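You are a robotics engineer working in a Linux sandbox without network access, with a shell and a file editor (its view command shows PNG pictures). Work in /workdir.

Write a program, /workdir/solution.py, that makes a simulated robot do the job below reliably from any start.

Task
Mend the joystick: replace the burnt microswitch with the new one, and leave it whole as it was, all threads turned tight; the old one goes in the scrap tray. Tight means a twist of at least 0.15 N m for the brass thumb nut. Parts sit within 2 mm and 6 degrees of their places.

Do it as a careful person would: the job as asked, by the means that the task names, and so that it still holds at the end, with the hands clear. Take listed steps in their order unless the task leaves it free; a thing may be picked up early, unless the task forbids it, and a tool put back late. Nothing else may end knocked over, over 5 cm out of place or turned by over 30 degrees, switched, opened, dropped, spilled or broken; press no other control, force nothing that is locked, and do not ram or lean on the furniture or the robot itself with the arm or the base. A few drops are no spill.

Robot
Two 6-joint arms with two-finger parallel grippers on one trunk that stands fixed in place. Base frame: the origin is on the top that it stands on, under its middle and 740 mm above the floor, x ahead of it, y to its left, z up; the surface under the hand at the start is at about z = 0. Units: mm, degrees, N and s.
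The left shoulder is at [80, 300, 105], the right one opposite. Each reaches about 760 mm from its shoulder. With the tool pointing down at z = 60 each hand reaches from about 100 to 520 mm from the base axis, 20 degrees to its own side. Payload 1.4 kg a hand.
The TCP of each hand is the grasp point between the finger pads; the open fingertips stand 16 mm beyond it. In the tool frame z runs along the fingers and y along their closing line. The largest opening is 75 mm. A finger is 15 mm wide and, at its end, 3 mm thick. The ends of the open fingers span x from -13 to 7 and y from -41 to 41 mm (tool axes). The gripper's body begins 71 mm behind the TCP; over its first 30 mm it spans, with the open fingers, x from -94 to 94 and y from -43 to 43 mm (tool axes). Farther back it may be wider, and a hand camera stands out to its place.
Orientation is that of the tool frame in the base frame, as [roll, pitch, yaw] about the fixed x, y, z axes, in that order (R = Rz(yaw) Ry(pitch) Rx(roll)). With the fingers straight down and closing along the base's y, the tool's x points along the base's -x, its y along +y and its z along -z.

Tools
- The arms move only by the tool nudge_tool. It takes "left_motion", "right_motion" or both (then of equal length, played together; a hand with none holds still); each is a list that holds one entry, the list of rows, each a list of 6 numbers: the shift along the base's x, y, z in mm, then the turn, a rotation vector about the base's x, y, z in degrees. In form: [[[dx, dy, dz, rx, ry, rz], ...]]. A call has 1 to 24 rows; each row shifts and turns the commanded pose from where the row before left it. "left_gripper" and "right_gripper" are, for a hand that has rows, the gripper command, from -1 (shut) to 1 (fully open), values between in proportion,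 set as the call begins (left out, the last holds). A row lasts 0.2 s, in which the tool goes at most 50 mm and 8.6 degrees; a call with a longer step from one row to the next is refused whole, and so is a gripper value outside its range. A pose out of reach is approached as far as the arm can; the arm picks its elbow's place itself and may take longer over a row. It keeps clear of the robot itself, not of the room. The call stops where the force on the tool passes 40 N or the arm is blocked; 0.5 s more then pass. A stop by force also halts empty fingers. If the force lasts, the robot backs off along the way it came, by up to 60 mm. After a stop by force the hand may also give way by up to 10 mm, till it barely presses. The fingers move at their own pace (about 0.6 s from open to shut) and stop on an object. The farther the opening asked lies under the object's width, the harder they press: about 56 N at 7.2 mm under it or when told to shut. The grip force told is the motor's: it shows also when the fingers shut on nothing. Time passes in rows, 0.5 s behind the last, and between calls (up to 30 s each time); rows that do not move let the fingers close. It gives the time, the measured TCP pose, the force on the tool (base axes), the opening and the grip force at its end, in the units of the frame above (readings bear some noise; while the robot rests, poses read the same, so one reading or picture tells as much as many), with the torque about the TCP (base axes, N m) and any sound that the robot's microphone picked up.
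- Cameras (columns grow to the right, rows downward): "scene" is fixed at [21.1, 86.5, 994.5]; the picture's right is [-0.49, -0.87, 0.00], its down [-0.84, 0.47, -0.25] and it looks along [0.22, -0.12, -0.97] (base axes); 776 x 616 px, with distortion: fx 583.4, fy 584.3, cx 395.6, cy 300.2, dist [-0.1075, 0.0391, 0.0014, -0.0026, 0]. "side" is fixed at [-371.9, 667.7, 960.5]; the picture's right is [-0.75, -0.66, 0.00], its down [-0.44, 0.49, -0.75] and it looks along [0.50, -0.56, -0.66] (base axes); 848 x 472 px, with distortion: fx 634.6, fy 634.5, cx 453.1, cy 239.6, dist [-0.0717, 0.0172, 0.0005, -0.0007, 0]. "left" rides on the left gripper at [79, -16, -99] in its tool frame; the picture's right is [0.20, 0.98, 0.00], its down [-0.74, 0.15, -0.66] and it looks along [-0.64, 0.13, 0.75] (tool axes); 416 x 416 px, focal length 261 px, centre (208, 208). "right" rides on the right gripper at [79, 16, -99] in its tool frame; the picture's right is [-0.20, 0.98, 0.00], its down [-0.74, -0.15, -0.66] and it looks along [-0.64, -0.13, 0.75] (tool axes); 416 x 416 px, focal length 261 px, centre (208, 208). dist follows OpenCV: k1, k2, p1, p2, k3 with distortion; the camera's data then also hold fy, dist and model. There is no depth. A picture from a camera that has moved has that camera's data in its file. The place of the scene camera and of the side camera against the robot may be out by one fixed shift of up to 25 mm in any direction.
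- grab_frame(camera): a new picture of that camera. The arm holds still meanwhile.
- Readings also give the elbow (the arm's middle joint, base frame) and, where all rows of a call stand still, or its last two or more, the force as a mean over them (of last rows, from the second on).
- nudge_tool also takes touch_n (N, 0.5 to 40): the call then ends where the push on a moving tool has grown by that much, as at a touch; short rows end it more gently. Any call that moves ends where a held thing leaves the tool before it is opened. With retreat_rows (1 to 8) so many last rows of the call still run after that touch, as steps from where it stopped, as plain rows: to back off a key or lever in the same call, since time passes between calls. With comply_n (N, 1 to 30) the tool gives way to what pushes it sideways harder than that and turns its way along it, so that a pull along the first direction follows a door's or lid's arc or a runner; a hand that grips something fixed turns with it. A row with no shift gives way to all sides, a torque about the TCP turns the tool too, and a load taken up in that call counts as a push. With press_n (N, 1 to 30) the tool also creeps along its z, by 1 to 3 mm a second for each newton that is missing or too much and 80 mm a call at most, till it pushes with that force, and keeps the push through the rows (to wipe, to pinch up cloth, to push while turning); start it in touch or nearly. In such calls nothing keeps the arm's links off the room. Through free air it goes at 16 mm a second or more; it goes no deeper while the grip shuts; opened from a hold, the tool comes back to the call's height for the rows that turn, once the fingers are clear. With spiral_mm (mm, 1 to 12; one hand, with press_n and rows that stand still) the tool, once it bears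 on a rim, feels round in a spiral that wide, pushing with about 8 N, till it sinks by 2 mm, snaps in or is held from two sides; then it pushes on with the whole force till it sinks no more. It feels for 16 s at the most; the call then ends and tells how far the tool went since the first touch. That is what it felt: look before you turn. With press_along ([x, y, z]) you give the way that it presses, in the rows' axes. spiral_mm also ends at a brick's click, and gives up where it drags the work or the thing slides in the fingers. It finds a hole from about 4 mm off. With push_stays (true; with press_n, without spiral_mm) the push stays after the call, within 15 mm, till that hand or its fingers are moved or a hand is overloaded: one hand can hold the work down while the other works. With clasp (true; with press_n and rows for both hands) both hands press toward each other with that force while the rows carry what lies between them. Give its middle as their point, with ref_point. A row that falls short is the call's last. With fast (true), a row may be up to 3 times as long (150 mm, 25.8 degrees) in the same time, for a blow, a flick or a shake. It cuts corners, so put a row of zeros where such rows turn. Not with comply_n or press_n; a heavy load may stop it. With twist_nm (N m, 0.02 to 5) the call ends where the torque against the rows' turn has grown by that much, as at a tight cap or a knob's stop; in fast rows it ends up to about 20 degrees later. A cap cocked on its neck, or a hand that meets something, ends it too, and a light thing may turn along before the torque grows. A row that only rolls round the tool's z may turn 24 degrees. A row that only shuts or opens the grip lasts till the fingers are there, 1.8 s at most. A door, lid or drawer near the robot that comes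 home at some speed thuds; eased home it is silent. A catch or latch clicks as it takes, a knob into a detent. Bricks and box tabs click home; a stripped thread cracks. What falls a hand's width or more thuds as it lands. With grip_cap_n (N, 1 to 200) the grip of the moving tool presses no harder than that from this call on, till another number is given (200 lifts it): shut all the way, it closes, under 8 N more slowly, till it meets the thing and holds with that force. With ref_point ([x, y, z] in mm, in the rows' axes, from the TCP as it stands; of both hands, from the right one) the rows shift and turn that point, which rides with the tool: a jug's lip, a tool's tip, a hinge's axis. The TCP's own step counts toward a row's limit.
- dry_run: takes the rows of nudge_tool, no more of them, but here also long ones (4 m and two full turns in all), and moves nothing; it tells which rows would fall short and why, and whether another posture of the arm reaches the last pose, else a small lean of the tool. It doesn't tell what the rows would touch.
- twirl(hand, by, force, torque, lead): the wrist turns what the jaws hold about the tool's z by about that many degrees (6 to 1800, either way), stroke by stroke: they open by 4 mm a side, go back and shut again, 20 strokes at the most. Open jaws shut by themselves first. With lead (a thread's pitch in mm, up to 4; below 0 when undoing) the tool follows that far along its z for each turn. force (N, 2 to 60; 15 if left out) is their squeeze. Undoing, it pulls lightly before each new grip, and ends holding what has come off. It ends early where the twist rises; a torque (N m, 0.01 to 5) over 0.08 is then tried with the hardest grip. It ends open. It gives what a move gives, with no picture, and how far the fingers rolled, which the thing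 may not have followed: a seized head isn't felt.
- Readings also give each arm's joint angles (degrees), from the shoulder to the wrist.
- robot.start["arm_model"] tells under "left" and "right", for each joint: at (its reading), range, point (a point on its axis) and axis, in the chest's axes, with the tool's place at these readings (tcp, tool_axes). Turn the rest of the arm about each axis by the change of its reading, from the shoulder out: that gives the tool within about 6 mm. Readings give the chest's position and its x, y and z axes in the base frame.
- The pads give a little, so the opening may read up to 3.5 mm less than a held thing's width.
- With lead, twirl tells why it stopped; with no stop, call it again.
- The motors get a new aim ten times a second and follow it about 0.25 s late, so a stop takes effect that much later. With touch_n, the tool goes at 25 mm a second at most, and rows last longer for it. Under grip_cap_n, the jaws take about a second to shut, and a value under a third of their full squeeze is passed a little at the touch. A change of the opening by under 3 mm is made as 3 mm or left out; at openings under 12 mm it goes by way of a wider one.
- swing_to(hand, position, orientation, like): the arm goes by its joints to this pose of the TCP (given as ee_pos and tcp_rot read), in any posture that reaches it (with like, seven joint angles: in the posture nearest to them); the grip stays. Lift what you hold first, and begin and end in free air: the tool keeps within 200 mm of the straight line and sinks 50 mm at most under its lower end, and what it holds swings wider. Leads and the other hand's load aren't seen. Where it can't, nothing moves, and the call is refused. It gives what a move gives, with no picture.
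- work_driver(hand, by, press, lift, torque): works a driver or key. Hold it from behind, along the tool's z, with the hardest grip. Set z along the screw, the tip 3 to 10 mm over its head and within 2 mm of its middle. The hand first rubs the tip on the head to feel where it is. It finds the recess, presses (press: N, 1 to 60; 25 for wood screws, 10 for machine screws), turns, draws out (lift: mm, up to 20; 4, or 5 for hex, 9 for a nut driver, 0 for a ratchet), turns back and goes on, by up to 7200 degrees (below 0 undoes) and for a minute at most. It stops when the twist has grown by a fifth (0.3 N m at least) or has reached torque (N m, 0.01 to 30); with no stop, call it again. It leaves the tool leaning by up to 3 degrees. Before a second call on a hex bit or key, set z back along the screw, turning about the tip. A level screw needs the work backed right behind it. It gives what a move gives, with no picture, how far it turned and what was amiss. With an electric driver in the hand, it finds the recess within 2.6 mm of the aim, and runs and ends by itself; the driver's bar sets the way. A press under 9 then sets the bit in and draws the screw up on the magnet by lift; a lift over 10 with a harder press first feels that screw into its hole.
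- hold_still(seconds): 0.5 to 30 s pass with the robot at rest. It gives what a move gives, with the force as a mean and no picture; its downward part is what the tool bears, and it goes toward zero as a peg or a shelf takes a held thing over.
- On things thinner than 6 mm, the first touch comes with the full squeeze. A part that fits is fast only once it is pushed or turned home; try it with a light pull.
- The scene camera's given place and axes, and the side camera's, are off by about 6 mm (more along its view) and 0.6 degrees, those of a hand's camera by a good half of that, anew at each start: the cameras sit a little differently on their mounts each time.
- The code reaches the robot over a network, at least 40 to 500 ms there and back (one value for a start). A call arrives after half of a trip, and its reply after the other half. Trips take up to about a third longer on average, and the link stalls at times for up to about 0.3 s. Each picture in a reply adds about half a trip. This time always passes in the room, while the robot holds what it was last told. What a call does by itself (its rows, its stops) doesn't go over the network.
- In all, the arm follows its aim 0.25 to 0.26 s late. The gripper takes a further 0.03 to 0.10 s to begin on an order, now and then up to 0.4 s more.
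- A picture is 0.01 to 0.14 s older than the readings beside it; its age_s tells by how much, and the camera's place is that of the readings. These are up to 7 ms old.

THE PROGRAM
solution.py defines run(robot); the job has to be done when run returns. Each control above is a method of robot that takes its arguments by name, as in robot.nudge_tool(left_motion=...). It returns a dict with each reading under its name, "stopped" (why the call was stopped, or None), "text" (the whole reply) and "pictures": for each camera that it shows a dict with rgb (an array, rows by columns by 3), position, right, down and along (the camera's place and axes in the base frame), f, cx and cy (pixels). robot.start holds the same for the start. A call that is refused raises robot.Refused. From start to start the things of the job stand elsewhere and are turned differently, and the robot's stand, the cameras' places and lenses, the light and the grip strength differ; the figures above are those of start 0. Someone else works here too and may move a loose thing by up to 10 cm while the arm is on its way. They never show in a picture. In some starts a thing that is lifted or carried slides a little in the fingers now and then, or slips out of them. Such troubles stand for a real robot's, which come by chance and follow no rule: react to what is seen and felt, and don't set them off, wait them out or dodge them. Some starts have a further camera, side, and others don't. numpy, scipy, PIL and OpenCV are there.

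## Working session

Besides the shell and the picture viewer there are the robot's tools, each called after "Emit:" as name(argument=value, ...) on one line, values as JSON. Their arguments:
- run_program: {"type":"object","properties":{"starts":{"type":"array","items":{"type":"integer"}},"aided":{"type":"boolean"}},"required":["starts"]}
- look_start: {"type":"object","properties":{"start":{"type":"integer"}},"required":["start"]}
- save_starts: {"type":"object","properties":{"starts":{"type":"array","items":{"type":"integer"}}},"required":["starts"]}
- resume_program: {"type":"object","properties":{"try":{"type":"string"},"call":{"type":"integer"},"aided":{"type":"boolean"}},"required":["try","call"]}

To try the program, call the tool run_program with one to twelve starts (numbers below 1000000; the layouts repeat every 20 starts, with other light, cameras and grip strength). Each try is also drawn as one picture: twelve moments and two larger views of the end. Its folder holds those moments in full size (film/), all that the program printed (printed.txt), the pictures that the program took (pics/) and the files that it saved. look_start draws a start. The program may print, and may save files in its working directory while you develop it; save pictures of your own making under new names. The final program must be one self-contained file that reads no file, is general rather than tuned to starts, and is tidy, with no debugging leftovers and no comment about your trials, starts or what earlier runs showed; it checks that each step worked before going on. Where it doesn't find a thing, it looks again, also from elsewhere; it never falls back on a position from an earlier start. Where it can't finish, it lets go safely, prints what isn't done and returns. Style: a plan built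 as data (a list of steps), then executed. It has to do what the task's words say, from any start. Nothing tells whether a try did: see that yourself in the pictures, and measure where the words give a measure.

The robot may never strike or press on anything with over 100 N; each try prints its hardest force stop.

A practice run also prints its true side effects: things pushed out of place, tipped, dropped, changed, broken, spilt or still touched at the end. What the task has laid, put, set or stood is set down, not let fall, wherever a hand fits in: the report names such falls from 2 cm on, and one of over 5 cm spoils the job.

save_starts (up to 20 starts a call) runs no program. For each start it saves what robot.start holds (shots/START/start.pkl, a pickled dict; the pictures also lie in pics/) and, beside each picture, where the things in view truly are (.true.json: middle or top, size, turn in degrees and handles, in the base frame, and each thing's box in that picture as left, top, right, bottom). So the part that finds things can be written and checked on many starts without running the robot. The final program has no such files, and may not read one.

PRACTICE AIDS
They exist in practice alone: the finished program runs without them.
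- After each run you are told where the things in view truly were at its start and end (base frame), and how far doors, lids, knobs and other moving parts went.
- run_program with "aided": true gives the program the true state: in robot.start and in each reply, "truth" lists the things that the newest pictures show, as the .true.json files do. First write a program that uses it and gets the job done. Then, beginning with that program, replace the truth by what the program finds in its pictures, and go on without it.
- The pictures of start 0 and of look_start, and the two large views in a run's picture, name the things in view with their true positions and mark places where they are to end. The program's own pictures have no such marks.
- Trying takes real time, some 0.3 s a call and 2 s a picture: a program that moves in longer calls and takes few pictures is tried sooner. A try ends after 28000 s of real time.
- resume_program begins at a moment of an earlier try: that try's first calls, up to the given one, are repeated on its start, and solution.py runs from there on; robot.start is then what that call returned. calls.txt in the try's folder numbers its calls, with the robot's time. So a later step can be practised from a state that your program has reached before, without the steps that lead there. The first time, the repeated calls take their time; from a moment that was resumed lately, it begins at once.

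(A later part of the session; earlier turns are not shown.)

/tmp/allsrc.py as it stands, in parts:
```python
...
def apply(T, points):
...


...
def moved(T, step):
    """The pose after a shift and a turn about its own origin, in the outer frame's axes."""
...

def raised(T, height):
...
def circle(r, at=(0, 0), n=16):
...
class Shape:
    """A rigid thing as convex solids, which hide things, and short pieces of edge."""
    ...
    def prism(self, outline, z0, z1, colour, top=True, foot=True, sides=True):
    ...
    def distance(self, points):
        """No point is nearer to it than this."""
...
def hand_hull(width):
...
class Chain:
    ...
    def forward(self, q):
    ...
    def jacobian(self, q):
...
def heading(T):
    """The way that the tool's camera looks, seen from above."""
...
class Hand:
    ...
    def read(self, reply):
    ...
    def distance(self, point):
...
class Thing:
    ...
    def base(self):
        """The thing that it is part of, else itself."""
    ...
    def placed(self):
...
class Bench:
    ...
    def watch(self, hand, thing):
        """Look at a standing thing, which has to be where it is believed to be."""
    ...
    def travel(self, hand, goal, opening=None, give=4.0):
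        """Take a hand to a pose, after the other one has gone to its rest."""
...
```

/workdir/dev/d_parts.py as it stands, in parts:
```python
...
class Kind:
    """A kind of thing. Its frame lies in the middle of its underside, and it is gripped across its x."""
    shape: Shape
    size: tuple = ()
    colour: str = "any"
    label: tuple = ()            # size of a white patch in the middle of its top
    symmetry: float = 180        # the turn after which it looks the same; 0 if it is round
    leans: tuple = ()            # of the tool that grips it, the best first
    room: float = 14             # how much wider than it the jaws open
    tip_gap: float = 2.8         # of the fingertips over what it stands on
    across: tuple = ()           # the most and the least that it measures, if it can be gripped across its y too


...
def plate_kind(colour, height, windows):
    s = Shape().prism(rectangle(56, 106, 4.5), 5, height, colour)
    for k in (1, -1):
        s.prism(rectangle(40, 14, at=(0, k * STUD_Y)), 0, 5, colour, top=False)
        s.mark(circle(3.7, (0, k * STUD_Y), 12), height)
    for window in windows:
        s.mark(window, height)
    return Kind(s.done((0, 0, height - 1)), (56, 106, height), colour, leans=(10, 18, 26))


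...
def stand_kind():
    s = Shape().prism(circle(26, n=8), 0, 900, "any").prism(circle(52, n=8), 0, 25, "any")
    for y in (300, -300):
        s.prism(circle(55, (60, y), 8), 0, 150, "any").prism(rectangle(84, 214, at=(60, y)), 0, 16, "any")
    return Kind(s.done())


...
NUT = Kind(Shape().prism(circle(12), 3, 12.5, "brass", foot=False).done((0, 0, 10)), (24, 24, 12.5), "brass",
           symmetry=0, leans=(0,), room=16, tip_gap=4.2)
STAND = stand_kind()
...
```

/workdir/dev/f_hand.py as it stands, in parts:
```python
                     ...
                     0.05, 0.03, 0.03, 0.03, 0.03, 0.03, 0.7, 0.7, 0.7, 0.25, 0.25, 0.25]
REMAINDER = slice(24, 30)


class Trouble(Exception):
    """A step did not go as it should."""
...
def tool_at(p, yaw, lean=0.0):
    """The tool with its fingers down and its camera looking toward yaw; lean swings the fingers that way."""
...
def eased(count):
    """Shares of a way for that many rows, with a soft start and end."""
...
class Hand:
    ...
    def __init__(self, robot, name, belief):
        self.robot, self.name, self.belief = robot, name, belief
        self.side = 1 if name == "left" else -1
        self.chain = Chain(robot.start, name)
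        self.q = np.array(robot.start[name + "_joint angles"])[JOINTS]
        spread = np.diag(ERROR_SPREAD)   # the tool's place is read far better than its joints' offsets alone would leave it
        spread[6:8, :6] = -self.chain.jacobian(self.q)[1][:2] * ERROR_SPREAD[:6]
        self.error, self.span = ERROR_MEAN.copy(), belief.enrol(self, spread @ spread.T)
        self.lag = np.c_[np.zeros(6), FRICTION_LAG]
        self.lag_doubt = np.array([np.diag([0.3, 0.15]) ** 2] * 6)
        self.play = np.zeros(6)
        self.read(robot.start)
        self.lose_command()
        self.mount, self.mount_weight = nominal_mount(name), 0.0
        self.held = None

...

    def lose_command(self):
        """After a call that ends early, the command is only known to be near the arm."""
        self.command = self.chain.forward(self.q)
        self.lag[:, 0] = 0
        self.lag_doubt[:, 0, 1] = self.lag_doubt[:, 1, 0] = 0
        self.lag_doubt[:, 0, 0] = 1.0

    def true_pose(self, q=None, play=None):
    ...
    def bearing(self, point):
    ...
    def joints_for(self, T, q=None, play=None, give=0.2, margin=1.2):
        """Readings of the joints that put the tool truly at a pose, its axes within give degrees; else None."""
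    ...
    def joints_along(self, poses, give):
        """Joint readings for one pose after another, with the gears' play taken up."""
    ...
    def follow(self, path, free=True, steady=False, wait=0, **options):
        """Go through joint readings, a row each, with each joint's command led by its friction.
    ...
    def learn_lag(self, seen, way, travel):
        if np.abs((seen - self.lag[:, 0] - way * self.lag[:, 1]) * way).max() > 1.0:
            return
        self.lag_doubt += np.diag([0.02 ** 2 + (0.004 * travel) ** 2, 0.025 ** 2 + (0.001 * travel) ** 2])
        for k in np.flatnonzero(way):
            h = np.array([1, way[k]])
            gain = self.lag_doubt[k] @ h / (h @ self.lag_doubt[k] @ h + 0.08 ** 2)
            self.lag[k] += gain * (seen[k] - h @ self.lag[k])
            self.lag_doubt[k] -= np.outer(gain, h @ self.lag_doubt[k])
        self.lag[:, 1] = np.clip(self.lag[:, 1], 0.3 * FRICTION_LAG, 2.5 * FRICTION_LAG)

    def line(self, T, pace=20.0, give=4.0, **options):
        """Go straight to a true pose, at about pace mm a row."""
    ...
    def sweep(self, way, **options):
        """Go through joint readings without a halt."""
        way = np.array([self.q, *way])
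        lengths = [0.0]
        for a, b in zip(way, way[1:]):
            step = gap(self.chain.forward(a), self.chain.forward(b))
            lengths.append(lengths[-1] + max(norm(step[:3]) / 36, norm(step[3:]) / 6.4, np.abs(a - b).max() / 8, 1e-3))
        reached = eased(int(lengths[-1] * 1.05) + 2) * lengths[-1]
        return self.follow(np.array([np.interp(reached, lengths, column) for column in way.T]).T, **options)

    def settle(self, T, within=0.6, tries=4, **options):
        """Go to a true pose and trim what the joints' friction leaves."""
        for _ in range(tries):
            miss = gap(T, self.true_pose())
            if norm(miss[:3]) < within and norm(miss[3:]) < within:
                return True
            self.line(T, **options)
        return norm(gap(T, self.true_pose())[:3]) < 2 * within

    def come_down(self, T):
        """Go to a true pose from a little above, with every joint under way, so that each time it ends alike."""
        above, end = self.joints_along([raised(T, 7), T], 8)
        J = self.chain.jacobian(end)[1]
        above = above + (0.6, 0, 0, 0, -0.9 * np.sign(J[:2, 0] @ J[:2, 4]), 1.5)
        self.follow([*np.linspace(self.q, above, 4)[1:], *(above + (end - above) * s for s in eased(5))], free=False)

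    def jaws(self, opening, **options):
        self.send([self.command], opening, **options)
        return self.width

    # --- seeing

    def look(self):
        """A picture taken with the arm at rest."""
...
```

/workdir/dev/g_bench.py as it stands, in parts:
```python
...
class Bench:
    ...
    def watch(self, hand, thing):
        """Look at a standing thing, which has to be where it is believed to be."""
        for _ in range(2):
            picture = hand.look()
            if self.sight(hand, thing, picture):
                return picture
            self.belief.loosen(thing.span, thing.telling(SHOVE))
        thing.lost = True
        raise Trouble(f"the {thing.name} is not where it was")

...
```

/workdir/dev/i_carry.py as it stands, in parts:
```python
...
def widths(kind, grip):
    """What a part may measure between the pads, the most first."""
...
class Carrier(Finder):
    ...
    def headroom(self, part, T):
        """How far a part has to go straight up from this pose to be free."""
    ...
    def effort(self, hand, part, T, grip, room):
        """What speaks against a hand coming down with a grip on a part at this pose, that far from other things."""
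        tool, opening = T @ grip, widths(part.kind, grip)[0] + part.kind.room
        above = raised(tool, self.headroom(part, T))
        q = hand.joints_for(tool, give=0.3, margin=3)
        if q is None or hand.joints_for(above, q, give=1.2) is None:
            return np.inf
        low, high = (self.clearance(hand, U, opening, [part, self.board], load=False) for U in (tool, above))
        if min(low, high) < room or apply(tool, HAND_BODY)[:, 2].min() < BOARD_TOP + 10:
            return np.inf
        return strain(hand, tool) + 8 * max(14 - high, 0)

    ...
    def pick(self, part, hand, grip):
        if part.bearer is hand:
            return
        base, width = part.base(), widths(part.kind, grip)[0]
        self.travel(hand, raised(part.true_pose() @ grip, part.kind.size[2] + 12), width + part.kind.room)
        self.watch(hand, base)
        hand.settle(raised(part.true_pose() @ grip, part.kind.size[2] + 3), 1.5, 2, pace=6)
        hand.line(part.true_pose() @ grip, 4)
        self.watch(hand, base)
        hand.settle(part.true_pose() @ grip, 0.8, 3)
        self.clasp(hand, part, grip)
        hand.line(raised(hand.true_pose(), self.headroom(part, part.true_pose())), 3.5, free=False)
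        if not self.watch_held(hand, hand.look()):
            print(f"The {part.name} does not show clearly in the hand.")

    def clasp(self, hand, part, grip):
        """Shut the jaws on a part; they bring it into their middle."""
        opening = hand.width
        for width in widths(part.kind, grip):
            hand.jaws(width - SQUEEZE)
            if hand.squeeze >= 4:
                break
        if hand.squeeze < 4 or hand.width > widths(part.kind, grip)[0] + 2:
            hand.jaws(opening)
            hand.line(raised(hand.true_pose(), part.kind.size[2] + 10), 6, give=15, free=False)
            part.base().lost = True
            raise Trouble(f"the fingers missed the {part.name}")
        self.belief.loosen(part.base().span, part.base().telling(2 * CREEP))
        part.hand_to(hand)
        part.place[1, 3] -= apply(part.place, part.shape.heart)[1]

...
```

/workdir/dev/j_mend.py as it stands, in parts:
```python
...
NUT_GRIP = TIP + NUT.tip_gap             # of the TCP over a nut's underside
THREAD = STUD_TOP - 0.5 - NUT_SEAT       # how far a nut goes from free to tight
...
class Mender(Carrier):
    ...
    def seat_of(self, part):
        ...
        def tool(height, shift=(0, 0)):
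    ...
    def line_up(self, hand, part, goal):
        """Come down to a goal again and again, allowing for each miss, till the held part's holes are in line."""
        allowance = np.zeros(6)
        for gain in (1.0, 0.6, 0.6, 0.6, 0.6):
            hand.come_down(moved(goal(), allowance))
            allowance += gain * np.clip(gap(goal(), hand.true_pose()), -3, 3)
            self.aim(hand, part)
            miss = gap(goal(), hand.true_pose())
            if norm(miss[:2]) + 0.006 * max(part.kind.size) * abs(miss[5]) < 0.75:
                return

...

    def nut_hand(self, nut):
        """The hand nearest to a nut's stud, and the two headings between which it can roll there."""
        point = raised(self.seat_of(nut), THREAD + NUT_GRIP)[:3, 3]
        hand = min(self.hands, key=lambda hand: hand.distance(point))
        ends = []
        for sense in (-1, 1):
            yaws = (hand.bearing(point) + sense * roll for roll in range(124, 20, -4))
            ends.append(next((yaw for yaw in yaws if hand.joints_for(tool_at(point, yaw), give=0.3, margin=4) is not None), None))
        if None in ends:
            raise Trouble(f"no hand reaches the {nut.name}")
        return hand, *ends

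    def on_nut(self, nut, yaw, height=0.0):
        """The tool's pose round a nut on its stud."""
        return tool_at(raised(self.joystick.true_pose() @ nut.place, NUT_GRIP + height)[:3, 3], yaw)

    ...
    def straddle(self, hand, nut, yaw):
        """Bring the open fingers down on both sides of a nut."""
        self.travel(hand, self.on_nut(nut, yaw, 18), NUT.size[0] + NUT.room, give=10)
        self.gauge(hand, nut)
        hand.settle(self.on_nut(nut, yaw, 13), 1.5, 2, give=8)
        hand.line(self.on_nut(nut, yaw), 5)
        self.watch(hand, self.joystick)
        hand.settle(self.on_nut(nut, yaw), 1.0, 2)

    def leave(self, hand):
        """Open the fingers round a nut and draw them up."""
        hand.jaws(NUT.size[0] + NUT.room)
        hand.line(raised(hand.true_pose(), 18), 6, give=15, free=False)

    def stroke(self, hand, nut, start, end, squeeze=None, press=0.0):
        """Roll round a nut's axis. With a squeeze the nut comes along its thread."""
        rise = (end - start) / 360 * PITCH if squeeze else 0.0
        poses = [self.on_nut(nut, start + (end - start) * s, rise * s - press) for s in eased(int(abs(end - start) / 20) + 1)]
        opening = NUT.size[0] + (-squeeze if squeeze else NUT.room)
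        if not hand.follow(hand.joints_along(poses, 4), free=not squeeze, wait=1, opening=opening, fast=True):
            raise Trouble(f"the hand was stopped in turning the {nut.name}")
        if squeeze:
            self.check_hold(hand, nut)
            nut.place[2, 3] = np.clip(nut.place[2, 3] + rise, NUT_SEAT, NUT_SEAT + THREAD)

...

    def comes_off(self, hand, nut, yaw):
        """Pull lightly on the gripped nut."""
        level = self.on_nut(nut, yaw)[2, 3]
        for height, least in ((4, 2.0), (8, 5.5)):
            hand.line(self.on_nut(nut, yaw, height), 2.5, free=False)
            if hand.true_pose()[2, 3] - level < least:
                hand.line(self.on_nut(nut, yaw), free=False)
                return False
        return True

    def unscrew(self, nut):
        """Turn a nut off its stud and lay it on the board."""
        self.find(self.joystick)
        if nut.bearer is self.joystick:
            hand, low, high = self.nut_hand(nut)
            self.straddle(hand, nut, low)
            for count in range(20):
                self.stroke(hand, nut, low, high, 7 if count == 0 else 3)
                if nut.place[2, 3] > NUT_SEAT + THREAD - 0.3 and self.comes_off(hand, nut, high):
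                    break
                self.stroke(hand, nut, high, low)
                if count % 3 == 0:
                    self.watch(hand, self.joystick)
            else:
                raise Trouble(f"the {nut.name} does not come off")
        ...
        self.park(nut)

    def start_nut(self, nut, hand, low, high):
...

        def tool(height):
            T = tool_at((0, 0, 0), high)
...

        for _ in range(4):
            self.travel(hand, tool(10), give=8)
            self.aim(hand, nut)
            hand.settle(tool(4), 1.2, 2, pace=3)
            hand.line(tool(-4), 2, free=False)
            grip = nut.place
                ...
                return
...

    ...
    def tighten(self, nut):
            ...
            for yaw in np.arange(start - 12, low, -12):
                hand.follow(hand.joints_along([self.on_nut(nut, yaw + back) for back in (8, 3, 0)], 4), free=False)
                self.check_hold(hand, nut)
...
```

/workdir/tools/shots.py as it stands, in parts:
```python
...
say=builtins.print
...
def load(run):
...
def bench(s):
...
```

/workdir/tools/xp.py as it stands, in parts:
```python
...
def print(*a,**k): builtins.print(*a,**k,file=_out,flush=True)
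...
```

View /workdir/out/m.png

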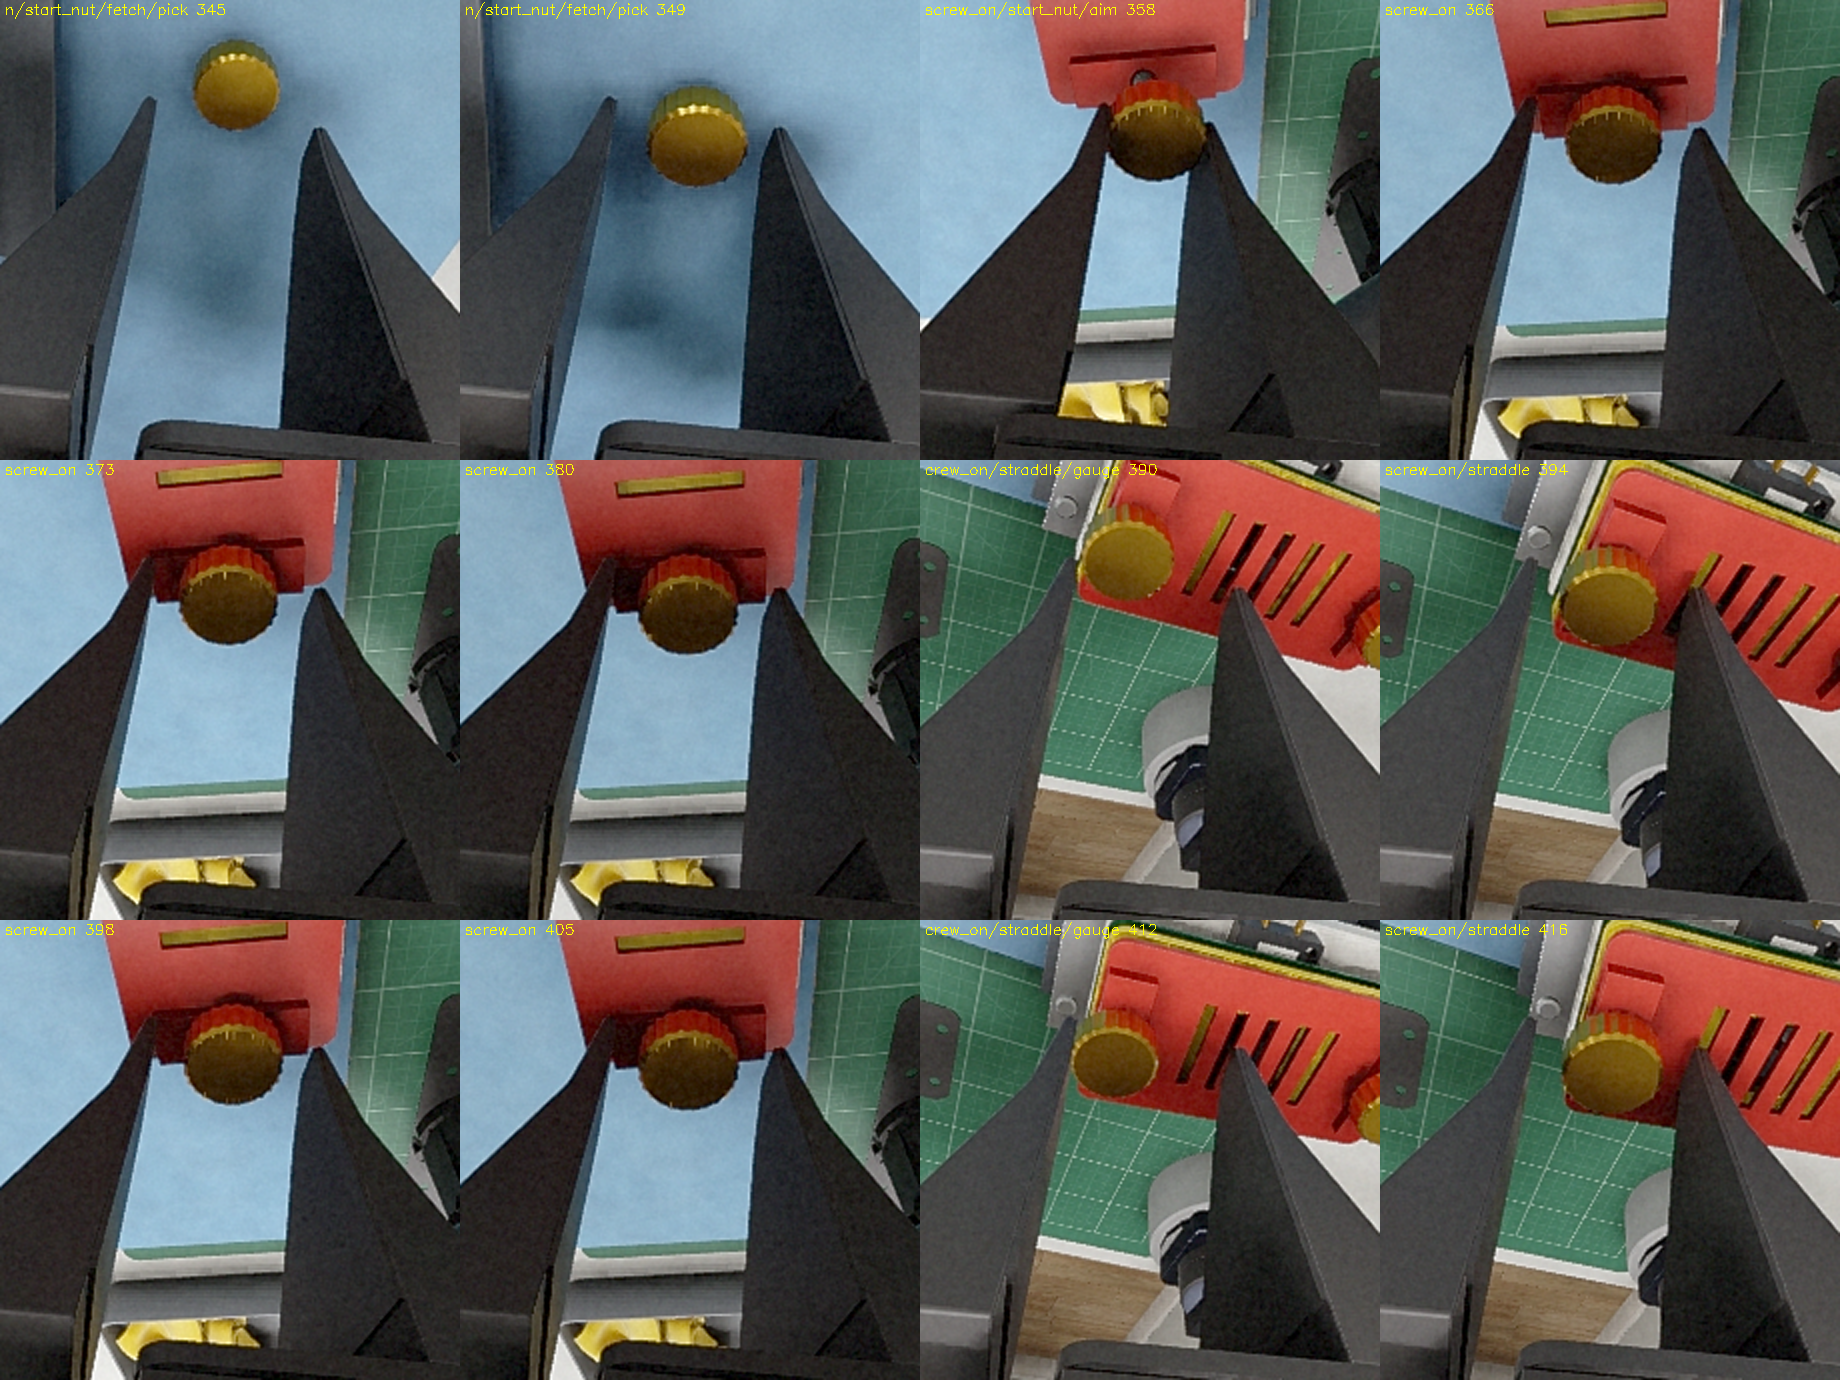

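```bash
cd /workdir; export OMP_NUM_THREADS=1; cat > /tmp/a.py <<'E'
import sys; sys.argv=['x']; __name__='x'
exec(open('/workdir/tools/shots.py').read())
for run,ns in (('016_start32',(108,109,110,240,241,242)),('016_start22',(315,316,317))):
    st,log,S=load(run)
    for n in ns:
        name,k,r=log[n-1]
        h='left' if 'left_motion' in k else 'right'
        rows=np.array(k.get(h+'_motion',[[[0]*6]])[0])
        say(run,n,name,len(rows),rows[:,:3].sum(0),r.get(h+'_ee_pos'),r.get(h+'_grip_width'),r.get(h+'_gripper_force'),r.get('time_s'),r['stopped'],[l for l in r['text'].split('\n') if not l.startswith(('left','right','time','chest'))])
for run in ('016_start39','016_start33','016_start23'):
    st,log,S=load(run); b,_,_=bench(S[5])
    for n,(name,k,r) in enumerate(log[:240]):
        if any('out of reach' in key for key in r):
            h=b.hands['right_motion' in k]; q=np.array(r[h.name+'_joint angles'])[JOINTS]; T=h.chain.forward(q)
            P=apply(T,HAND_BODY); d=STAND.shape.distance(P)
            say(run,n+1,h.name,q,T[:3,3].round(),round(heading(T)),'d %.0f'%d,[v for key,v in r.items() if 'out of reach' in key][0][-70:])
say(b.hands[0].chain.points,b.hands[0].chain.axes,b.hands[0].chain.at)
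E
python3 /tmp/a.py
```

```text
016_start32 108 nudge_tool 9 [ 0.26  2.32 16.43] [198.1, 90.3, 155.5] 55.0 14.8 269.6 None []
016_start32 109 grab_frame 1 [0 0 0] None None None None None ['taken']
016_start32 110 nudge_tool 14 [  76.36  114.9  -108.78] [266.7, 179.5, 182.6] 52.1 0.0 272.8 stopped in row 8 (left hand): the held thing left the tool; the commanded pose is now the measured one ['stopped in row 8 (left hand): the held thing left the tool; the commanded pose is now the measured one']
016_start32 240 nudge_tool 9 [ 4.98 -0.16 24.67] [189.3, 239.8, 50.1] 55.3 19.3 480.8 None []
016_start32 241 grab_frame 1 [0 0 0] None None None None None ['taken']
016_start32 242 nudge_tool 9 [   8.93 -147.21  110.44] [204.1, 185.3, 164.8] 51.4 0.0 483.6 stopped in row 6 (left hand): the held thing left the tool; the commanded pose is now the measured one ['stopped in row 6 (left hand): the held thing left the tool; the commanded pose is now the measured one']
016_start22 315 nudge_tool 9 [ 2.47 -0.94 26.47] [374.2, 192.7, 45.9] 55.1 19.2 575.7 None []
016_start22 316 grab_frame 1 [0 0 0] None None None None None ['taken']
016_start22 317 nudge_tool 11 [-127.77 -107.67  108.52] [344.6, 156.4, 180.9] 52.4 0.1 577.9 stopped in row 7 (left hand): the held thing left the tool; the commanded pose is now the measured one ['heard: thud', 'stopped in row 7 (left hand): the held thing left the tool; the commanded pose is now the measured one']
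016_start39 168 right [  8.6 -26.8 135.3  55.2  88.7  -8.1] [ 236. -276.   77.] 17 d -0  the arm would meet the robot's body; short by 9.0 mm and 1.0 degrees)
016_start39 171 right [  8.5 -24.3 135.9  53.6  88.2  -8.3] [ 239. -275.   68.] 17 d 1  the arm would meet the robot's body; short by 3.0 mm and 0.0 degrees)
016_start39 173 right [  8.4 -24.3 135.9  53.6  88.2  -8.3] [ 239. -275.   68.] 17 d 1 the arm would meet the robot's body; short by 10.0 mm and 1.0 degrees)
016_start39 185 right [ 14.8 -24.9 104.9  87.3  82.5 -71. ] [ 239. -273.  205.] 86 d 231 4 at its end (1 is at the shoulder); short by 24.0 mm and 3.0 degrees)
016_start33 158 right [ -8.7 -22.1 136.6  52.1  86.3  -8.2] [ 240. -323.   59.] 0 d 2  the arm would meet the robot's body; short by 4.0 mm and 0.0 degrees)
016_start33 233 right [-10.  -17.5 103.3  87.3  79.5 -70.4] [ 250. -344.  190.] 61 d 307 4 at its end (1 is at the shoulder); short by 20.0 mm and 4.0 degrees)
016_start23 194 left [ 84.8  -4.9 119.9  48.1  84.2  -9.8] [75. 27. 77.] -96 d 2 the arm would meet the robot's body; short by 15.0 mm and 0.0 degrees)
016_start23 195 left [ 84.9  -2.5 125.2  41.   84.4 -10.3] [76. 27. 44.] -96 d 2  the arm would meet the robot's body; short by 4.0 mm and 0.0 degrees)
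016_start23 198 left [ 84.8  -2.4 125.3  41.   84.3 -10.4] [76. 28. 43.] -96 d 2  the arm would meet the robot's body; short by 7.0 mm and 1.0 degrees)
016_start23 199 left [ 84.8  -2.4 125.3  41.   84.3 -10.4] [76. 28. 43.] -96 d 2  the arm would meet the robot's body; short by 8.0 mm and 1.0 degrees)
016_start23 200 left [ 84.8  -2.4 125.3  41.   84.3 -10.4] [76. 28. 43.] -96 d 2  the arm would meet the robot's body; short by 7.0 mm and 1.0 degrees)
016_start23 202 left [ 84.8  -2.4 125.3  41.   84.3 -10.4] [76. 28. 43.] -96 d 2 the arm would meet the robot's body; short by 11.0 mm and 1.0 degrees)
016_start23 203 left [ 84.8  -2.4 125.3  41.   84.3 -10.4] [76. 28. 43.] -96 d 2 the arm would meet the robot's body; short by 11.0 mm and 1.0 degrees)
016_start23 204 left [ 84.8  -2.4 125.4  41.   84.3 -10.4] [76. 29. 43.] -96 d 2 the arm would meet the robot's body; short by 12.0 mm and 1.0 degrees)
016_start23 213 left [ 84.9  -2.9 126.3  40.1  84.7 -11.4] [77. 29. 41.] -97 d 2  the arm would meet the robot's body; short by 5.0 mm and 1.0 degrees)
016_start23 214 left [ 84.9  -2.9 126.3  40.1  84.7 -11.4] [77. 29. 41.] -97 d 2  the arm would meet the robot's body; short by 8.0 mm and 1.0 degrees)
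016_start23 215 left [ 84.9  -2.9 126.3  40.1  84.7 -11.4] [77. 29. 41.] -97 d 2  the arm would meet the robot's body; short by 8.0 mm and 1.0 degrees)
016_start23 217 left [ 84.9  -2.9 126.3  40.1  84.7 -11.4] [77. 29. 41.] -97 d 2 the arm would meet the robot's body; short by 16.0 mm and 1.0 degrees)
016_start23 218 left [ 84.9  -3.  126.3  40.1  84.7 -11.4] [77. 29. 42.] -97 d 2 the arm would meet the robot's body; short by 15.0 mm and 1.0 degrees)
016_start23 219 left [ 84.9  -3.  126.3  40.1  84.7 -11.4] [77. 29. 42.] -97 d 2 the arm would meet the robot's body; short by 15.0 mm and 1.0 degrees)
016_start23 226 left [ 84.9   3.5 116.   46.5  88.1   4.9] [77.  6. 57.] -81 d 8  the arm would meet the robot's body; short by 7.0 mm and 5.0 degrees)
016_start23 227 left [ 84.9   3.5 116.   46.5  88.1   4.9] [77.  6. 57.] -81 d 8  the arm would meet the robot's body; short by 7.0 mm and 4.0 degrees)
016_start23 228 left [ 84.9   3.4 116.1  46.5  88.1   4.9] [77.  6. 57.] -81 d 8  the arm would meet the robot's body; short by 6.0 mm and 4.0 degrees)
016_start23 229 left [ 84.9   3.4 116.1  46.5  88.1   4.9] [77.  6. 57.] -81 d 8  the arm would meet the robot's body; short by 7.0 mm and 4.0 degrees)
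[[ 59.9 300.   64.2]
 [ 79.9 299.8 105.1]
 [192.8 299.  343.8]
 [444.9 297.3 350.9]
 [483.5 297.  276.5]
 [443.6 297.2 241.7]] [[ 0.    0.   -1.  ]
 [ 0.01  1.    0.  ]
 [ 0.01  1.    0.  ]
 [ 0.01  1.    0.  ]
 [ 1.   -0.01 -0.01]
 [ 0.01  0.    1.  ]] [ 0.4  25.32 76.81 78.58 89.86  0.57]
```

```bash
cd /workdir; cp -r dev dev_v3; python3 - <<'E'
import re
def sub(f,a,b,n=1):
    s=open(f).read(); assert s.count(a)>=1,(f,a); open(f,'w').write(s.replace(a,b) if n==0 else s.replace(a,b,n))
d='dev/d_parts.py'
sub(d,"colour, leans=(10, 18, 26))","colour, leans=(10, 18, 26), tip_gap=3.9)")
sub(d,"    across: tuple = () ","    give: float = 0.3            # by which the tool's axes may be off, in degrees\n    across: tuple = () ")
sub(d,"room=16, tip_gap=4.2)","room=16, tip_gap=4.2, give=7)")
sub(d,"Shape().prism(circle(26, n=8), 0, 900","Shape().prism(circle(37, n=8), 0, 900")
sub(d,"s.prism(circle(55, (60, y), 8), 0, 150","s.prism(circle(66, (60, y), 8), 0, 150")
f='dev/f_hand.py'
s=open(f).read()
a=s.index("    def settle("); b=s.index("    def jaws(")
s=s[:a]+'''    def come_down(self, T):
        """Go to a true pose from a little above, with every joint under way, so that each time it ends alike.

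        It allows for how it missed the last times at this place.
        """
        aim = moved(T, self.allowance)
        above, end = self.joints_along([raised(aim, 7), aim], 15)
        J = self.chain.jacobian(end)[1]
        above = above + (0.6, 0, 0, 0, -0.9 * np.sign(J[:2, 0] @ J[:2, 4]), 1.5)
        self.follow([*np.linspace(self.q, above, 4)[1:], *(above + (end - above) * s for s in eased(5))], free=False)
        gain = 0.6 if self.allowance.any() else 1.0
        self.allowance = np.clip(self.allowance + gain * gap(T, self.true_pose()), -ALLOWANCE, ALLOWANCE)

'''+s[b:]
open(f,'w').write(s)
sub(f,"REMAINDER = slice(24, 30)\n","REMAINDER = slice(24, 30)\nALLOWANCE = np.array([4, 4, 4, 1, 1, 1])\n")
sub(f,"        self.play = np.zeros(6)\n","        self.play, self.allowance = np.zeros(6), np.zeros(6)\n")
sub(f,'''        way = np.array([self.q, *way])
''','''        way, self.allowance = np.array([self.q, *way]), np.zeros(6)
''')
sub(f,'''    def lose_command(self):
        """After a call that ends early, the command is only known to be near the arm."""
        self.command = self.chain.forward(self.q)
''','''    def lose_command(self, way=0):
        """After a row that falls short, the command is only known to be near the arm, or ahead the way it went."""
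        self.command = self.chain.forward(self.q + way * self.lag[:, 1])
''')
sub(f,'''way).max() > 1.0:
            return
''','''way).max() > 1.0:
            if norm(self.force) < 4:
                self.lose_command(way)
            return
''')
c='dev/i_carry.py'
sub(c,"q = hand.joints_for(tool, give=0.3, margin=3)","q = hand.joints_for(tool, give=part.kind.give, margin=3)")
sub(c,"hand.joints_for(above, q, give=1.2)","hand.joints_for(above, q, give=part.kind.give + 1)")
s=open(c).read()
a=s.index("        base, width = part.base()"); b=s.index("        self.clasp(hand, part, grip)")
s=s[:a]+'''        base, width = part.base(), widths(part.kind, grip)[0]
        self.travel(hand, raised(part.true_pose() @ grip, part.kind.size[2] + 12), width + part.kind.room, give=10)
        self.watch(hand, base)
        self.reach_round(hand, base, lambda: part.true_pose() @ grip, part.kind.size[2])
'''+s[b:]
s=s.replace('''    def clasp(self''','''    def reach_round(self, hand, thing, goal, height):
        """Bring the open fingers down round something of that height, to a goal that goes by a thing's place."""
        hand.come_down(raised(goal(), height + 1))
        for look in (True, True, False, False, False):
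            hand.come_down(goal())
            if look:
                self.watch(hand, thing)
            miss = gap(goal(), hand.true_pose())
            if norm(miss[:2]) < 1.2 and abs(miss[2]) < 0.8:
                return

    def clasp(self''')
open(c,'w').write(s)
m='dev/j_mend.py'
sub(m,'''        """Come down to a goal again and again, allowing for each miss, till the held part's holes are in line."""
        allowance = np.zeros(6)
        for gain in (1.0, 0.6, 0.6, 0.6, 0.6):
            hand.come_down(moved(goal(), allowance))
            allowance += gain * np.clip(gap(goal(), hand.true_pose()), -3, 3)
''','''        """Come down to a goal again and again, till the held part's holes are in line."""
        for _ in range(5):
            hand.come_down(goal())
''')
s=open(m).read()
a=s.index("    def nut_hand("); b=s.index("    def on_nut(")
s=s[:a]+'''    def nut_hand(self, nut):
        """The hand that stands most upright over a nut's stud, and the two headings between which it can roll there."""
        point = raised(self.seat_of(nut), THREAD + NUT_GRIP)[:3, 3]
        for give in (0.3, 2, 4, NUT.give - 1):
            for hand in sorted(self.hands, key=lambda hand: hand.distance(point)):
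                yaws = [yaw for yaw in hand.bearing(point) + np.arange(-124, 125, 4)
                        if hand.joints_for(tool_at(point, yaw), give=give, margin=3.5) is not None]
                if len(yaws) > 45:
                    spare = 4 * np.ceil(give / 4 - 0.1)
                    return hand, yaws[0] + spare, yaws[-1] - spare
        raise Trouble(f"no hand reaches the {nut.name}")

'''+s[b:]
a=s.index("        hand.settle(self.on_nut(nut, yaw, 13)"); b=s.index("    def leave(")
s=s[:a]+"        self.reach_round(hand, self.joystick, lambda: self.on_nut(nut, yaw), NUT.size[2] - 2)\n\n"+s[b:]
a=s.index("    def comes_off("); b=s.index("    def unscrew(")
s=s[:a]+'''    def comes_off(self, hand, nut, yaw):
        """Pull lightly on the gripped nut, a little further each time, till it shows whether the thread holds."""
        level = self.on_nut(nut, yaw)[2, 3]
        for height, least in ((4, 1.0), (7.5, 3.0), (11, 6.0)):
            hand.line(self.on_nut(nut, yaw, height), 2.5, give=12, free=False)
            if hand.true_pose()[2, 3] - level < least and (height > 4 or hand.force[2] < -2.8):
                hand.line(self.on_nut(nut, yaw), give=12, free=False)
                return False
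        return True

'''+s[b:]
open(m,'w').write(s)
sub(m,"NUT.size[0] + NUT.room, give=10)","NUT.size[0] + NUT.room, give=15)")
sub(m,"hand.follow(hand.joints_along(poses, 4)","hand.follow(hand.joints_along(poses, 10)")
sub(m,"for back in (8, 3, 0)], 4)","for back in (8, 3, 0)], 10)")
sub(m,"NUT_SEAT + THREAD - 0.3 and","NUT_SEAT + THREAD - 1.2 and")
sub(m,"self.travel(hand, tool(10), give=8)","self.travel(hand, tool(10), give=15)")
sub(m,'''            hand.settle(tool(4), 1.2, 2, pace=3)
            hand.line(tool(-4), 2, free=False)''','''            for _ in range(2):
                hand.come_down(tool(4))
            hand.line(tool(-4), 2, give=10, free=False, steady=True)''')
sub(c,"self.headroom(part, part.true_pose())), 3.5, free=False)","self.headroom(part, part.true_pose())), 3.5, give=10, free=False)")
E
cat tools/plan.py; grep -n settle dev/[a-w]*.py
```

```text
# offline check of the motion planning on a layout: perfect sight, kinematic robot
import sys,os; sys.path.insert(0,'/workdir/tools'); os.makedirs('/tmp/mock/'+sys.argv[1],exist_ok=True); os.chdir('/tmp/mock/'+sys.argv[1])
exec(open('/workdir/tools/xp.py').read())
from mock import Mock
n=int(sys.argv[1]); L=Log(Mock(n)); b=Mender(L)
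tr=list({(t['name'],t['centre'][2]<50):t for f in glob.glob(f'/workdir/shots/{n}/pics/*.true.json') for t in json.load(open(f))['things'] if 'centre' in t}.values())
c=[t['centre'] for t in tr if t['name']=='dust guard'][0]
b.joystick.hand_to(None,flat(c[0],c[1],10)); b.board.hand_to(None,flat(c[0]+72,c[1])); b.beyond.hand_to(None,b.board.place)
new=b.named('new switch')
for t in tr:
    if t['name']=='scrap tray': b.tray.hand_to(None,flat(*t['centre'][:2],10,t['yaw']))
    if t['name']=='microswitch' and t['centre'][2]<50: new.hand_to(None,flat(*t['centre'][:2],t['centre'][2]-5,t['yaw']))
if b.tray.lost: b.tray.hand_to(None,flat(c[0]-8,c[1]-215,10))
if new.lost: new.hand_to(None,flat(c[0]-50,c[1]+160,10,77))
Bench.match=lambda s,h,p,g,d: Fit(np.eye(4),.9,50,np.zeros(6),np.zeros((6,6)),np.zeros(6))
Hand.look=lambda s:None
for h in b.hands: h.lag[:]=0; h.learn_lag=lambda *a:None
def sink(s,h,T,short): h.line(T,2.5,free=False); return short>2
Carrier.sink=sink
t0=time.time()
try:
    P=b.beyond.place; b.beyond.place=None
    for h in b.hands: b.rest(h)
    b.beyond.place=P
    order=['left nut','right nut']
    for k in order: b.unscrew(b.named(k))
    for k in ('dust guard','gate plate','link board'): b.park(b.named(k))
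    for k,seat in enumerate(SWITCH_SEATS): b.add(*(("burnt switch", BURNT_SWITCH) if k==1 else ("sound switch", SWITCH)),seat,b.joystick)
    new.seat=SWITCH_SEATS[1]
    b.scrap(b.named('burnt switch')); b.mount(new)
    for k in ('link board','gate plate','dust guard'): b.mount(b.named(k))
    b.comes_off=lambda *a:False
    for k in order[::-1]: b.screw_on(b.named(k))
    b.review(); b.withdraw()
    res='ok'
except Exception as e: print(traceback.format_exc()); res=repr(e); TB=e.__traceback__
picks=[l.split() for l in open('dev.txt') if l.startswith('== pick') or l.startswith('== set_down')]
builtins.print(n,c[:2],res,'cpu %.0f'%(time.time()-t0),'t',L.r.r['time_s'],''.join(p[5][0] if p[1]=='pick' else '.' for p in picks))
```

```bash
cd /workdir; export OMP_NUM_THREADS=1; python3 - <<'E'
m='dev/j_mend.py'
s=open(m).read()
s=s.replace('''                    spare = 4 * np.ceil(give / 4 - 0.1)
                    return hand, yaws[0] + spare, yaws[-1] - spare
''','''                    return hand, yaws[0] + give, yaws[-1] - give
''')
open(m,'w').write(s)
E
time (for n in 0 1 2 3 8 12 13 19; do echo $n; done | xargs -P2 -n1 python3 tools/plan.py)
```

```text
0 [248.0, -10.0] ok cpu 15 t 619.4 l.r.l.r.l.rllrlrl
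1 [198.0, -60.0] Trouble('no clear way for the right arm') cpu 19 t 299.4 r.r.r.r.r.rl.r
2 [248.0, 90.0] ok cpu 13 t 591.0 l.l.l.l.l.lllllll
8 [248.0, -60.0] ok cpu 13 t 593.8 r.r.r.r.r.rlrrrrr
12 [198.0, 90.0] Trouble('no clear way for the left arm') cpu 7 t 271.0 l.l.l.l.l.ll
3 [198.0, -10.0] ok cpu 31 t 650.4 l.r.l.r.l.rl.llrlrl
13 [248.0, -110.0] ok cpu 12 t 592.0 r.r.r.r.r.rrrrrrr
19 [248.0, -60.0] ok cpu 12 t 575.8 r.r.r.r.r.rrrrrrr
real	1m3.149s
user	2m3.432s
sys	0m0.459s
```

```bash
cd /workdir; for n in 1 12; do tail -28 /tmp/mock/$n/dev.txt | cut -c1-160 | grep -v "fit \|^  File\|^    [a-z].*(.*)$"; done; python3 - <<'E'
import json,glob
for n in range(20):
    tr={(t['name'],t['centre'][2]<50):t for f in glob.glob(f'/workdir/shots/{n}/pics/*.true.json') for t in json.load(open(f))['things'] if 'centre' in t}
    print(n,[(k[0][:9],*[round(v) for v in t['centre']],round(t['yaw'])) for k,t in tr.items() if k in(('microswitch',True),('scrap tray',True),('dust guard',False))])
E
```

```text
Traceback (most recent call last):
Trouble: no clear way for the right arm

    scrap #103 miss [-0.05 -0.11  0.1  -0.   -0.   -0.  ] F [-0.5  0.6  0.2] w 39.5 15 t 271.0
== mount new switch #103
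== pick new switch #103 left (array([-0. ,  3.5, 18.1]), 90)
Traceback (most recent call last):
Trouble: no clear way for the left arm

0 [('microswit', 195, 153, 15, 58), ('dust guar', 248, -10, 118, -90), ('scrap tra', 240, -225, 21, -90)]
1 [('microswit', 83, 51, 5, 141), ('dust guar', 198, -60, 118, -90), ('scrap tra', 188, -186, 21, 4)]
2 [('microswit', 83, 101, 5, -78), ('dust guar', 248, 90, 118, -90), ('scrap tra', 240, -125, 21, -90)]
3 [('microswit', 93, 33, 5, 76), ('dust guar', 198, -10, 118, -90), ('scrap tra', 200, -151, 21, -71)]
4 [('microswit', 89, 101, 5, -129), ('dust guar', 248, 90, 118, -90), ('scrap tra', 240, -125, 21, -90)]
5 [('microswit', 250, 203, 15, -46), ('dust guar', 248, 90, 118, -90), ('scrap tra', 240, -125, 21, -90)]
6 [('microswit', 137, 99, 5, -165), ('dust guar', 248, 90, 118, -90), ('scrap tra', 240, -125, 21, -90)]
7 [('microswit', 279, 169, 15, 33), ('dust guar', 248, -10, 118, -90), ('scrap tra', 240, -225, 21, -90)]
8 [('microswit', 111, 51, 5, -58), ('dust guar', 248, -60, 118, -90), ('scrap tra', 240, -275, 21, -90)]
9 [('microswit', 173, 158, 5, 97), ('dust guar', 248, -10, 118, -90), ('scrap tra', 240, -225, 21, -90)]
10 [('microswit', 279, 128, 15, 99), ('dust guar', 248, -10, 118, -90), ('scrap tra', 240, -225, 21, -90)]
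11 [('microswit', 61, 149, 5, 72), ('dust guar', 248, 90, 118, -90), ('scrap tra', 240, -125, 21, -90)]
12 [('microswit', 75, 133, 5, 110), ('dust guar', 198, 90, 118, -90), ('scrap tra', 190, -125, 21, -90)]
13 [('microswit', 115, -152, 5, -144), ('dust guar', 248, -110, 118, -90), ('scrap tra', 240, -325, 21, -90)]
14 [('microswit', 81, 113, 5, -50), ('dust guar', 248, 90, 118, -90), ('scrap tra', 240, -125, 21, -90)]
15 [('microswit', 137, 99, 5, -13), ('dust guar', 248, 90, 118, -90), ('scrap tra', 240, -125, 21, -90)]
16 [('microswit', 309, 191, 15, -108), ('dust guar', 248, -10, 118, -90), ('scrap tra', 240, -225, 21, -90)]
17 [('microswit', 212, 126, 15, -17), ('dust guar', 248, -10, 118, -90), ('scrap tra', 240, -225, 21, -90)]
18 [('microswit', 312, 155, 15, -11), ('dust guar', 248, -10, 118, -90), ('scrap tra', 240, -225, 21, -90)]
19 [('microswit', 266, 129, 15, 174), ('dust guar', 248, -60, 118, -90), ('scrap tra', 240, -275, 21, -90)]
```

```bash
cd /workdir; export OMP_NUM_THREADS=1; cat >> tools/plan.py <<'E'
if res!='ok' and len(sys.argv)>2:
    tb=TB
    while tb.tb_next: tb=tb.tb_next
    v=tb.tb_frame.f_locals; h=v['hand']; say=builtins.print
    say('ends',[(T[:3,3].round(),round(heading(T)),T[:3,2].round(2),round(r,1)) for T,r,_ in v['ends']],v['best'][0],v['upright'])
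    way=[h.q]+v['best'][1]
    for a,c in zip(way,way[1:]):
        for q in np.linspace(a,c,4)[1:]:
            T=h.true_pose(q); P=apply(T,hand_hull(v['opening']))
            say(q.round(),T[:3,3].round(),[(t.name[:8],round(d)) for t in b.things if t.placed() and t is not h.held and (d:=t.shape.distance(apply(inv(t.true_pose()),P)))<14])
E
python3 tools/plan.py 1 v & python3 tools/plan.py 12 v; wait
```

```text
12 [198.0, 90.0] Trouble('no clear way for the left arm') cpu 7 t 271.0 l.l.l.l.l.ll
ends [(array([ 189., -122.,   66.]), -75, array([ 0.06, -0.23, -0.97]), np.float64(19.0)), (array([ 72., 132.,  40.]), 20, array([ 0.23,  0.08, -0.97]), np.float64(14.8))] 15.613348489844178 0.0
[73. 35. 69. 61. 89. -2.] [ 189. -122.   76.] []
[73. 35. 66. 63. 89. -2.] [ 189. -122.   85.] []
[73. 35. 64. 66. 89. -2.] [ 189. -122.   95.] []
[73. 36. 61. 69. 89. -2.] [ 189. -122.  107.] []
[73. 36. 57. 72. 89. -2.] [ 189. -122.  118.] []
[73. 37. 54. 75. 89. -2.] [ 189. -122.  130.] []
[73. 38. 50. 77. 89. -2.] [ 189. -122.  139.] []
[73. 39. 47. 80. 89. -2.] [ 189. -122.  147.] []
[73. 40. 43. 82. 89. -2.] [ 189. -122.  155.] []
[73. 40. 41. 84. 89. -2.] [ 189. -122.  163.] []
[73. 40. 38. 85. 89. -2.] [ 189. -122.  172.] []
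[73. 40. 36. 87. 89. -2.] [ 189. -122.  180.] []
[73. 40. 35. 87. 89. -2.] [ 189. -122.  188.] []
[73. 39. 35. 87. 89. -2.] [ 189. -122.  197.] []
[73. 38. 34. 87. 89. -2.] [ 189. -122.  205.] []
[73. 37. 33. 87. 89. -2.] [ 189. -122.  213.] []
[73. 37. 32. 87. 89. -2.] [ 189. -122.  222.] []
[73. 36. 32. 87. 89. -2.] [ 189. -122.  230.] []
[75. 13. 58. 87. 92. 31.] [133. -37. 263.] [("robot's ", 1)]
[ 78. -11.  84.  87.  95.  63.] [ 92.  52. 255.] [("robot's ", 10)]
[ 80. -34. 111.  87.  98.  95.] [ 72. 132. 205.] []
[ 80. -33. 112.  87.  99.  96.] [ 72. 131. 197.] []
[ 81. -32. 113.  87.  99.  97.] [ 72. 131. 188.] []
[ 82. -31. 114.  87. 100.  98.] [ 72. 132. 180.] []
[ 82. -29. 115.  87. 100. 100.] [ 72. 131. 172.] []
[ 83. -28. 116.  87. 101. 101.] [ 72. 131. 163.] []
[ 84. -26. 117.  87. 102. 102.] [ 72. 132. 155.] []
[ 84. -25. 118.  86. 102. 104.] [ 72. 131. 147.] []
[ 85. -24. 119.  86. 103. 105.] [ 72. 131. 138.] []
[ 86. -22. 120.  85. 103. 106.] [ 72. 132. 130.] []
[ 86. -22. 123.  82. 103. 106.] [ 72. 131. 118.] []
[ 86. -22. 125.  80. 103. 106.] [ 72. 131. 107.] []
[ 86. -23. 128.  77. 103. 106.] [ 72. 132.  95.] []
[ 86. -22. 131.  74. 103. 106.] [ 72. 131.  83.] []
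[ 86. -22. 133.  72. 103. 106.] [ 72. 131.  72.] []
[ 86. -22. 136.  69. 103. 106.] [ 72. 132.  60.] []
[ 86. -21. 137.  67. 103. 106.] [ 72. 132.  53.] []
[ 86. -21. 138.  65. 103. 106.] [ 72. 132.  47.] []
[ 86. -20. 140.  64. 103. 106.] [ 72. 132.  40.] []
1 [198.0, -60.0] Trouble('no clear way for the right arm') cpu 18 t 299.4 r.r.r.r.r.rl.r
ends [(array([ 210., -429.,  190.]), 39, array([ 0.18,  0.06, -0.98]), 30.0), (array([251., 120.,  50.]), -180, array([-0.24,  0.  , -0.97]), np.float64(14.8))] 9.461705461367956 0.0
[-36. -19. 103.  87.  82. -75.] [ 210. -430.  195.] []
[-36. -20. 103.  87.  82. -74.] [ 210. -430.  200.] []
[-35. -20. 102.  87.  82. -74.] [ 210. -429.  205.] []
[-35. -21. 101.  87.  83. -73.] [ 211. -430.  213.] []
[-35. -22. 100.  87.  83. -73.] [ 211. -430.  222.] []
[-34. -23.  99.  87.  84. -72.] [ 210. -429.  230.] []
[ -1.  -6.  81.  87.  82. -85.] [ 346. -323.  254.] []
[ 33.  12.  63.  87.  80. -98.] [ 384. -108.  254.] [('room bey', 12)]
[  66.   29.   45.   87.   78. -111.] [251. 120. 230.] []
[  66.   30.   46.   87.   78. -111.] [251. 120. 222.] []
[  66.   31.   47.   87.   78. -112.] [251. 120. 213.] []
[  66.   31.   47.   87.   78. -112.] [251. 120. 205.] []
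[  66.   32.   48.   87.   78. -112.] [251. 120. 197.] []
[  66.   33.   48.   87.   78. -112.] [251. 120. 188.] []
[  66.   33.   49.   87.   78. -112.] [251. 120. 180.] []
[  66.   34.   49.   87.   78. -112.] [251. 120. 172.] []
[  66.   35.   50.   87.   78. -113.] [251. 120. 163.] []
[  66.   36.   50.   87.   77. -113.] [251. 120. 155.] []
[  66.   37.   50.   87.   77. -113.] [251. 120. 147.] []
[  66.   38.   50.   87.   77. -113.] [251. 120. 138.] []
[  66.   39.   51.   87.   77. -113.] [251. 120. 130.] []
[  66.   40.   51.   87.   77. -114.] [252. 120. 118.] []
[  66.   42.   51.   87.   77. -114.] [252. 120. 107.] []
[  66.   43.   51.   87.   77. -114.] [251. 120.  95.] []
[  66.   45.   51.   87.   77. -114.] [252. 120.  83.] []
[  66.   46.   51.   87.   77. -114.] [252. 120.  72.] []
[  66.   48.   51.   86.   77. -115.] [251. 120.  60.] []
[  66.   47.   52.   86.   77. -115.] [251. 120.  57.] []
[  66.   47.   53.   85.   77. -115.] [251. 120.  53.] []
[  66.   47.   54.   84.   77. -115.] [251. 120.  50.] []
```

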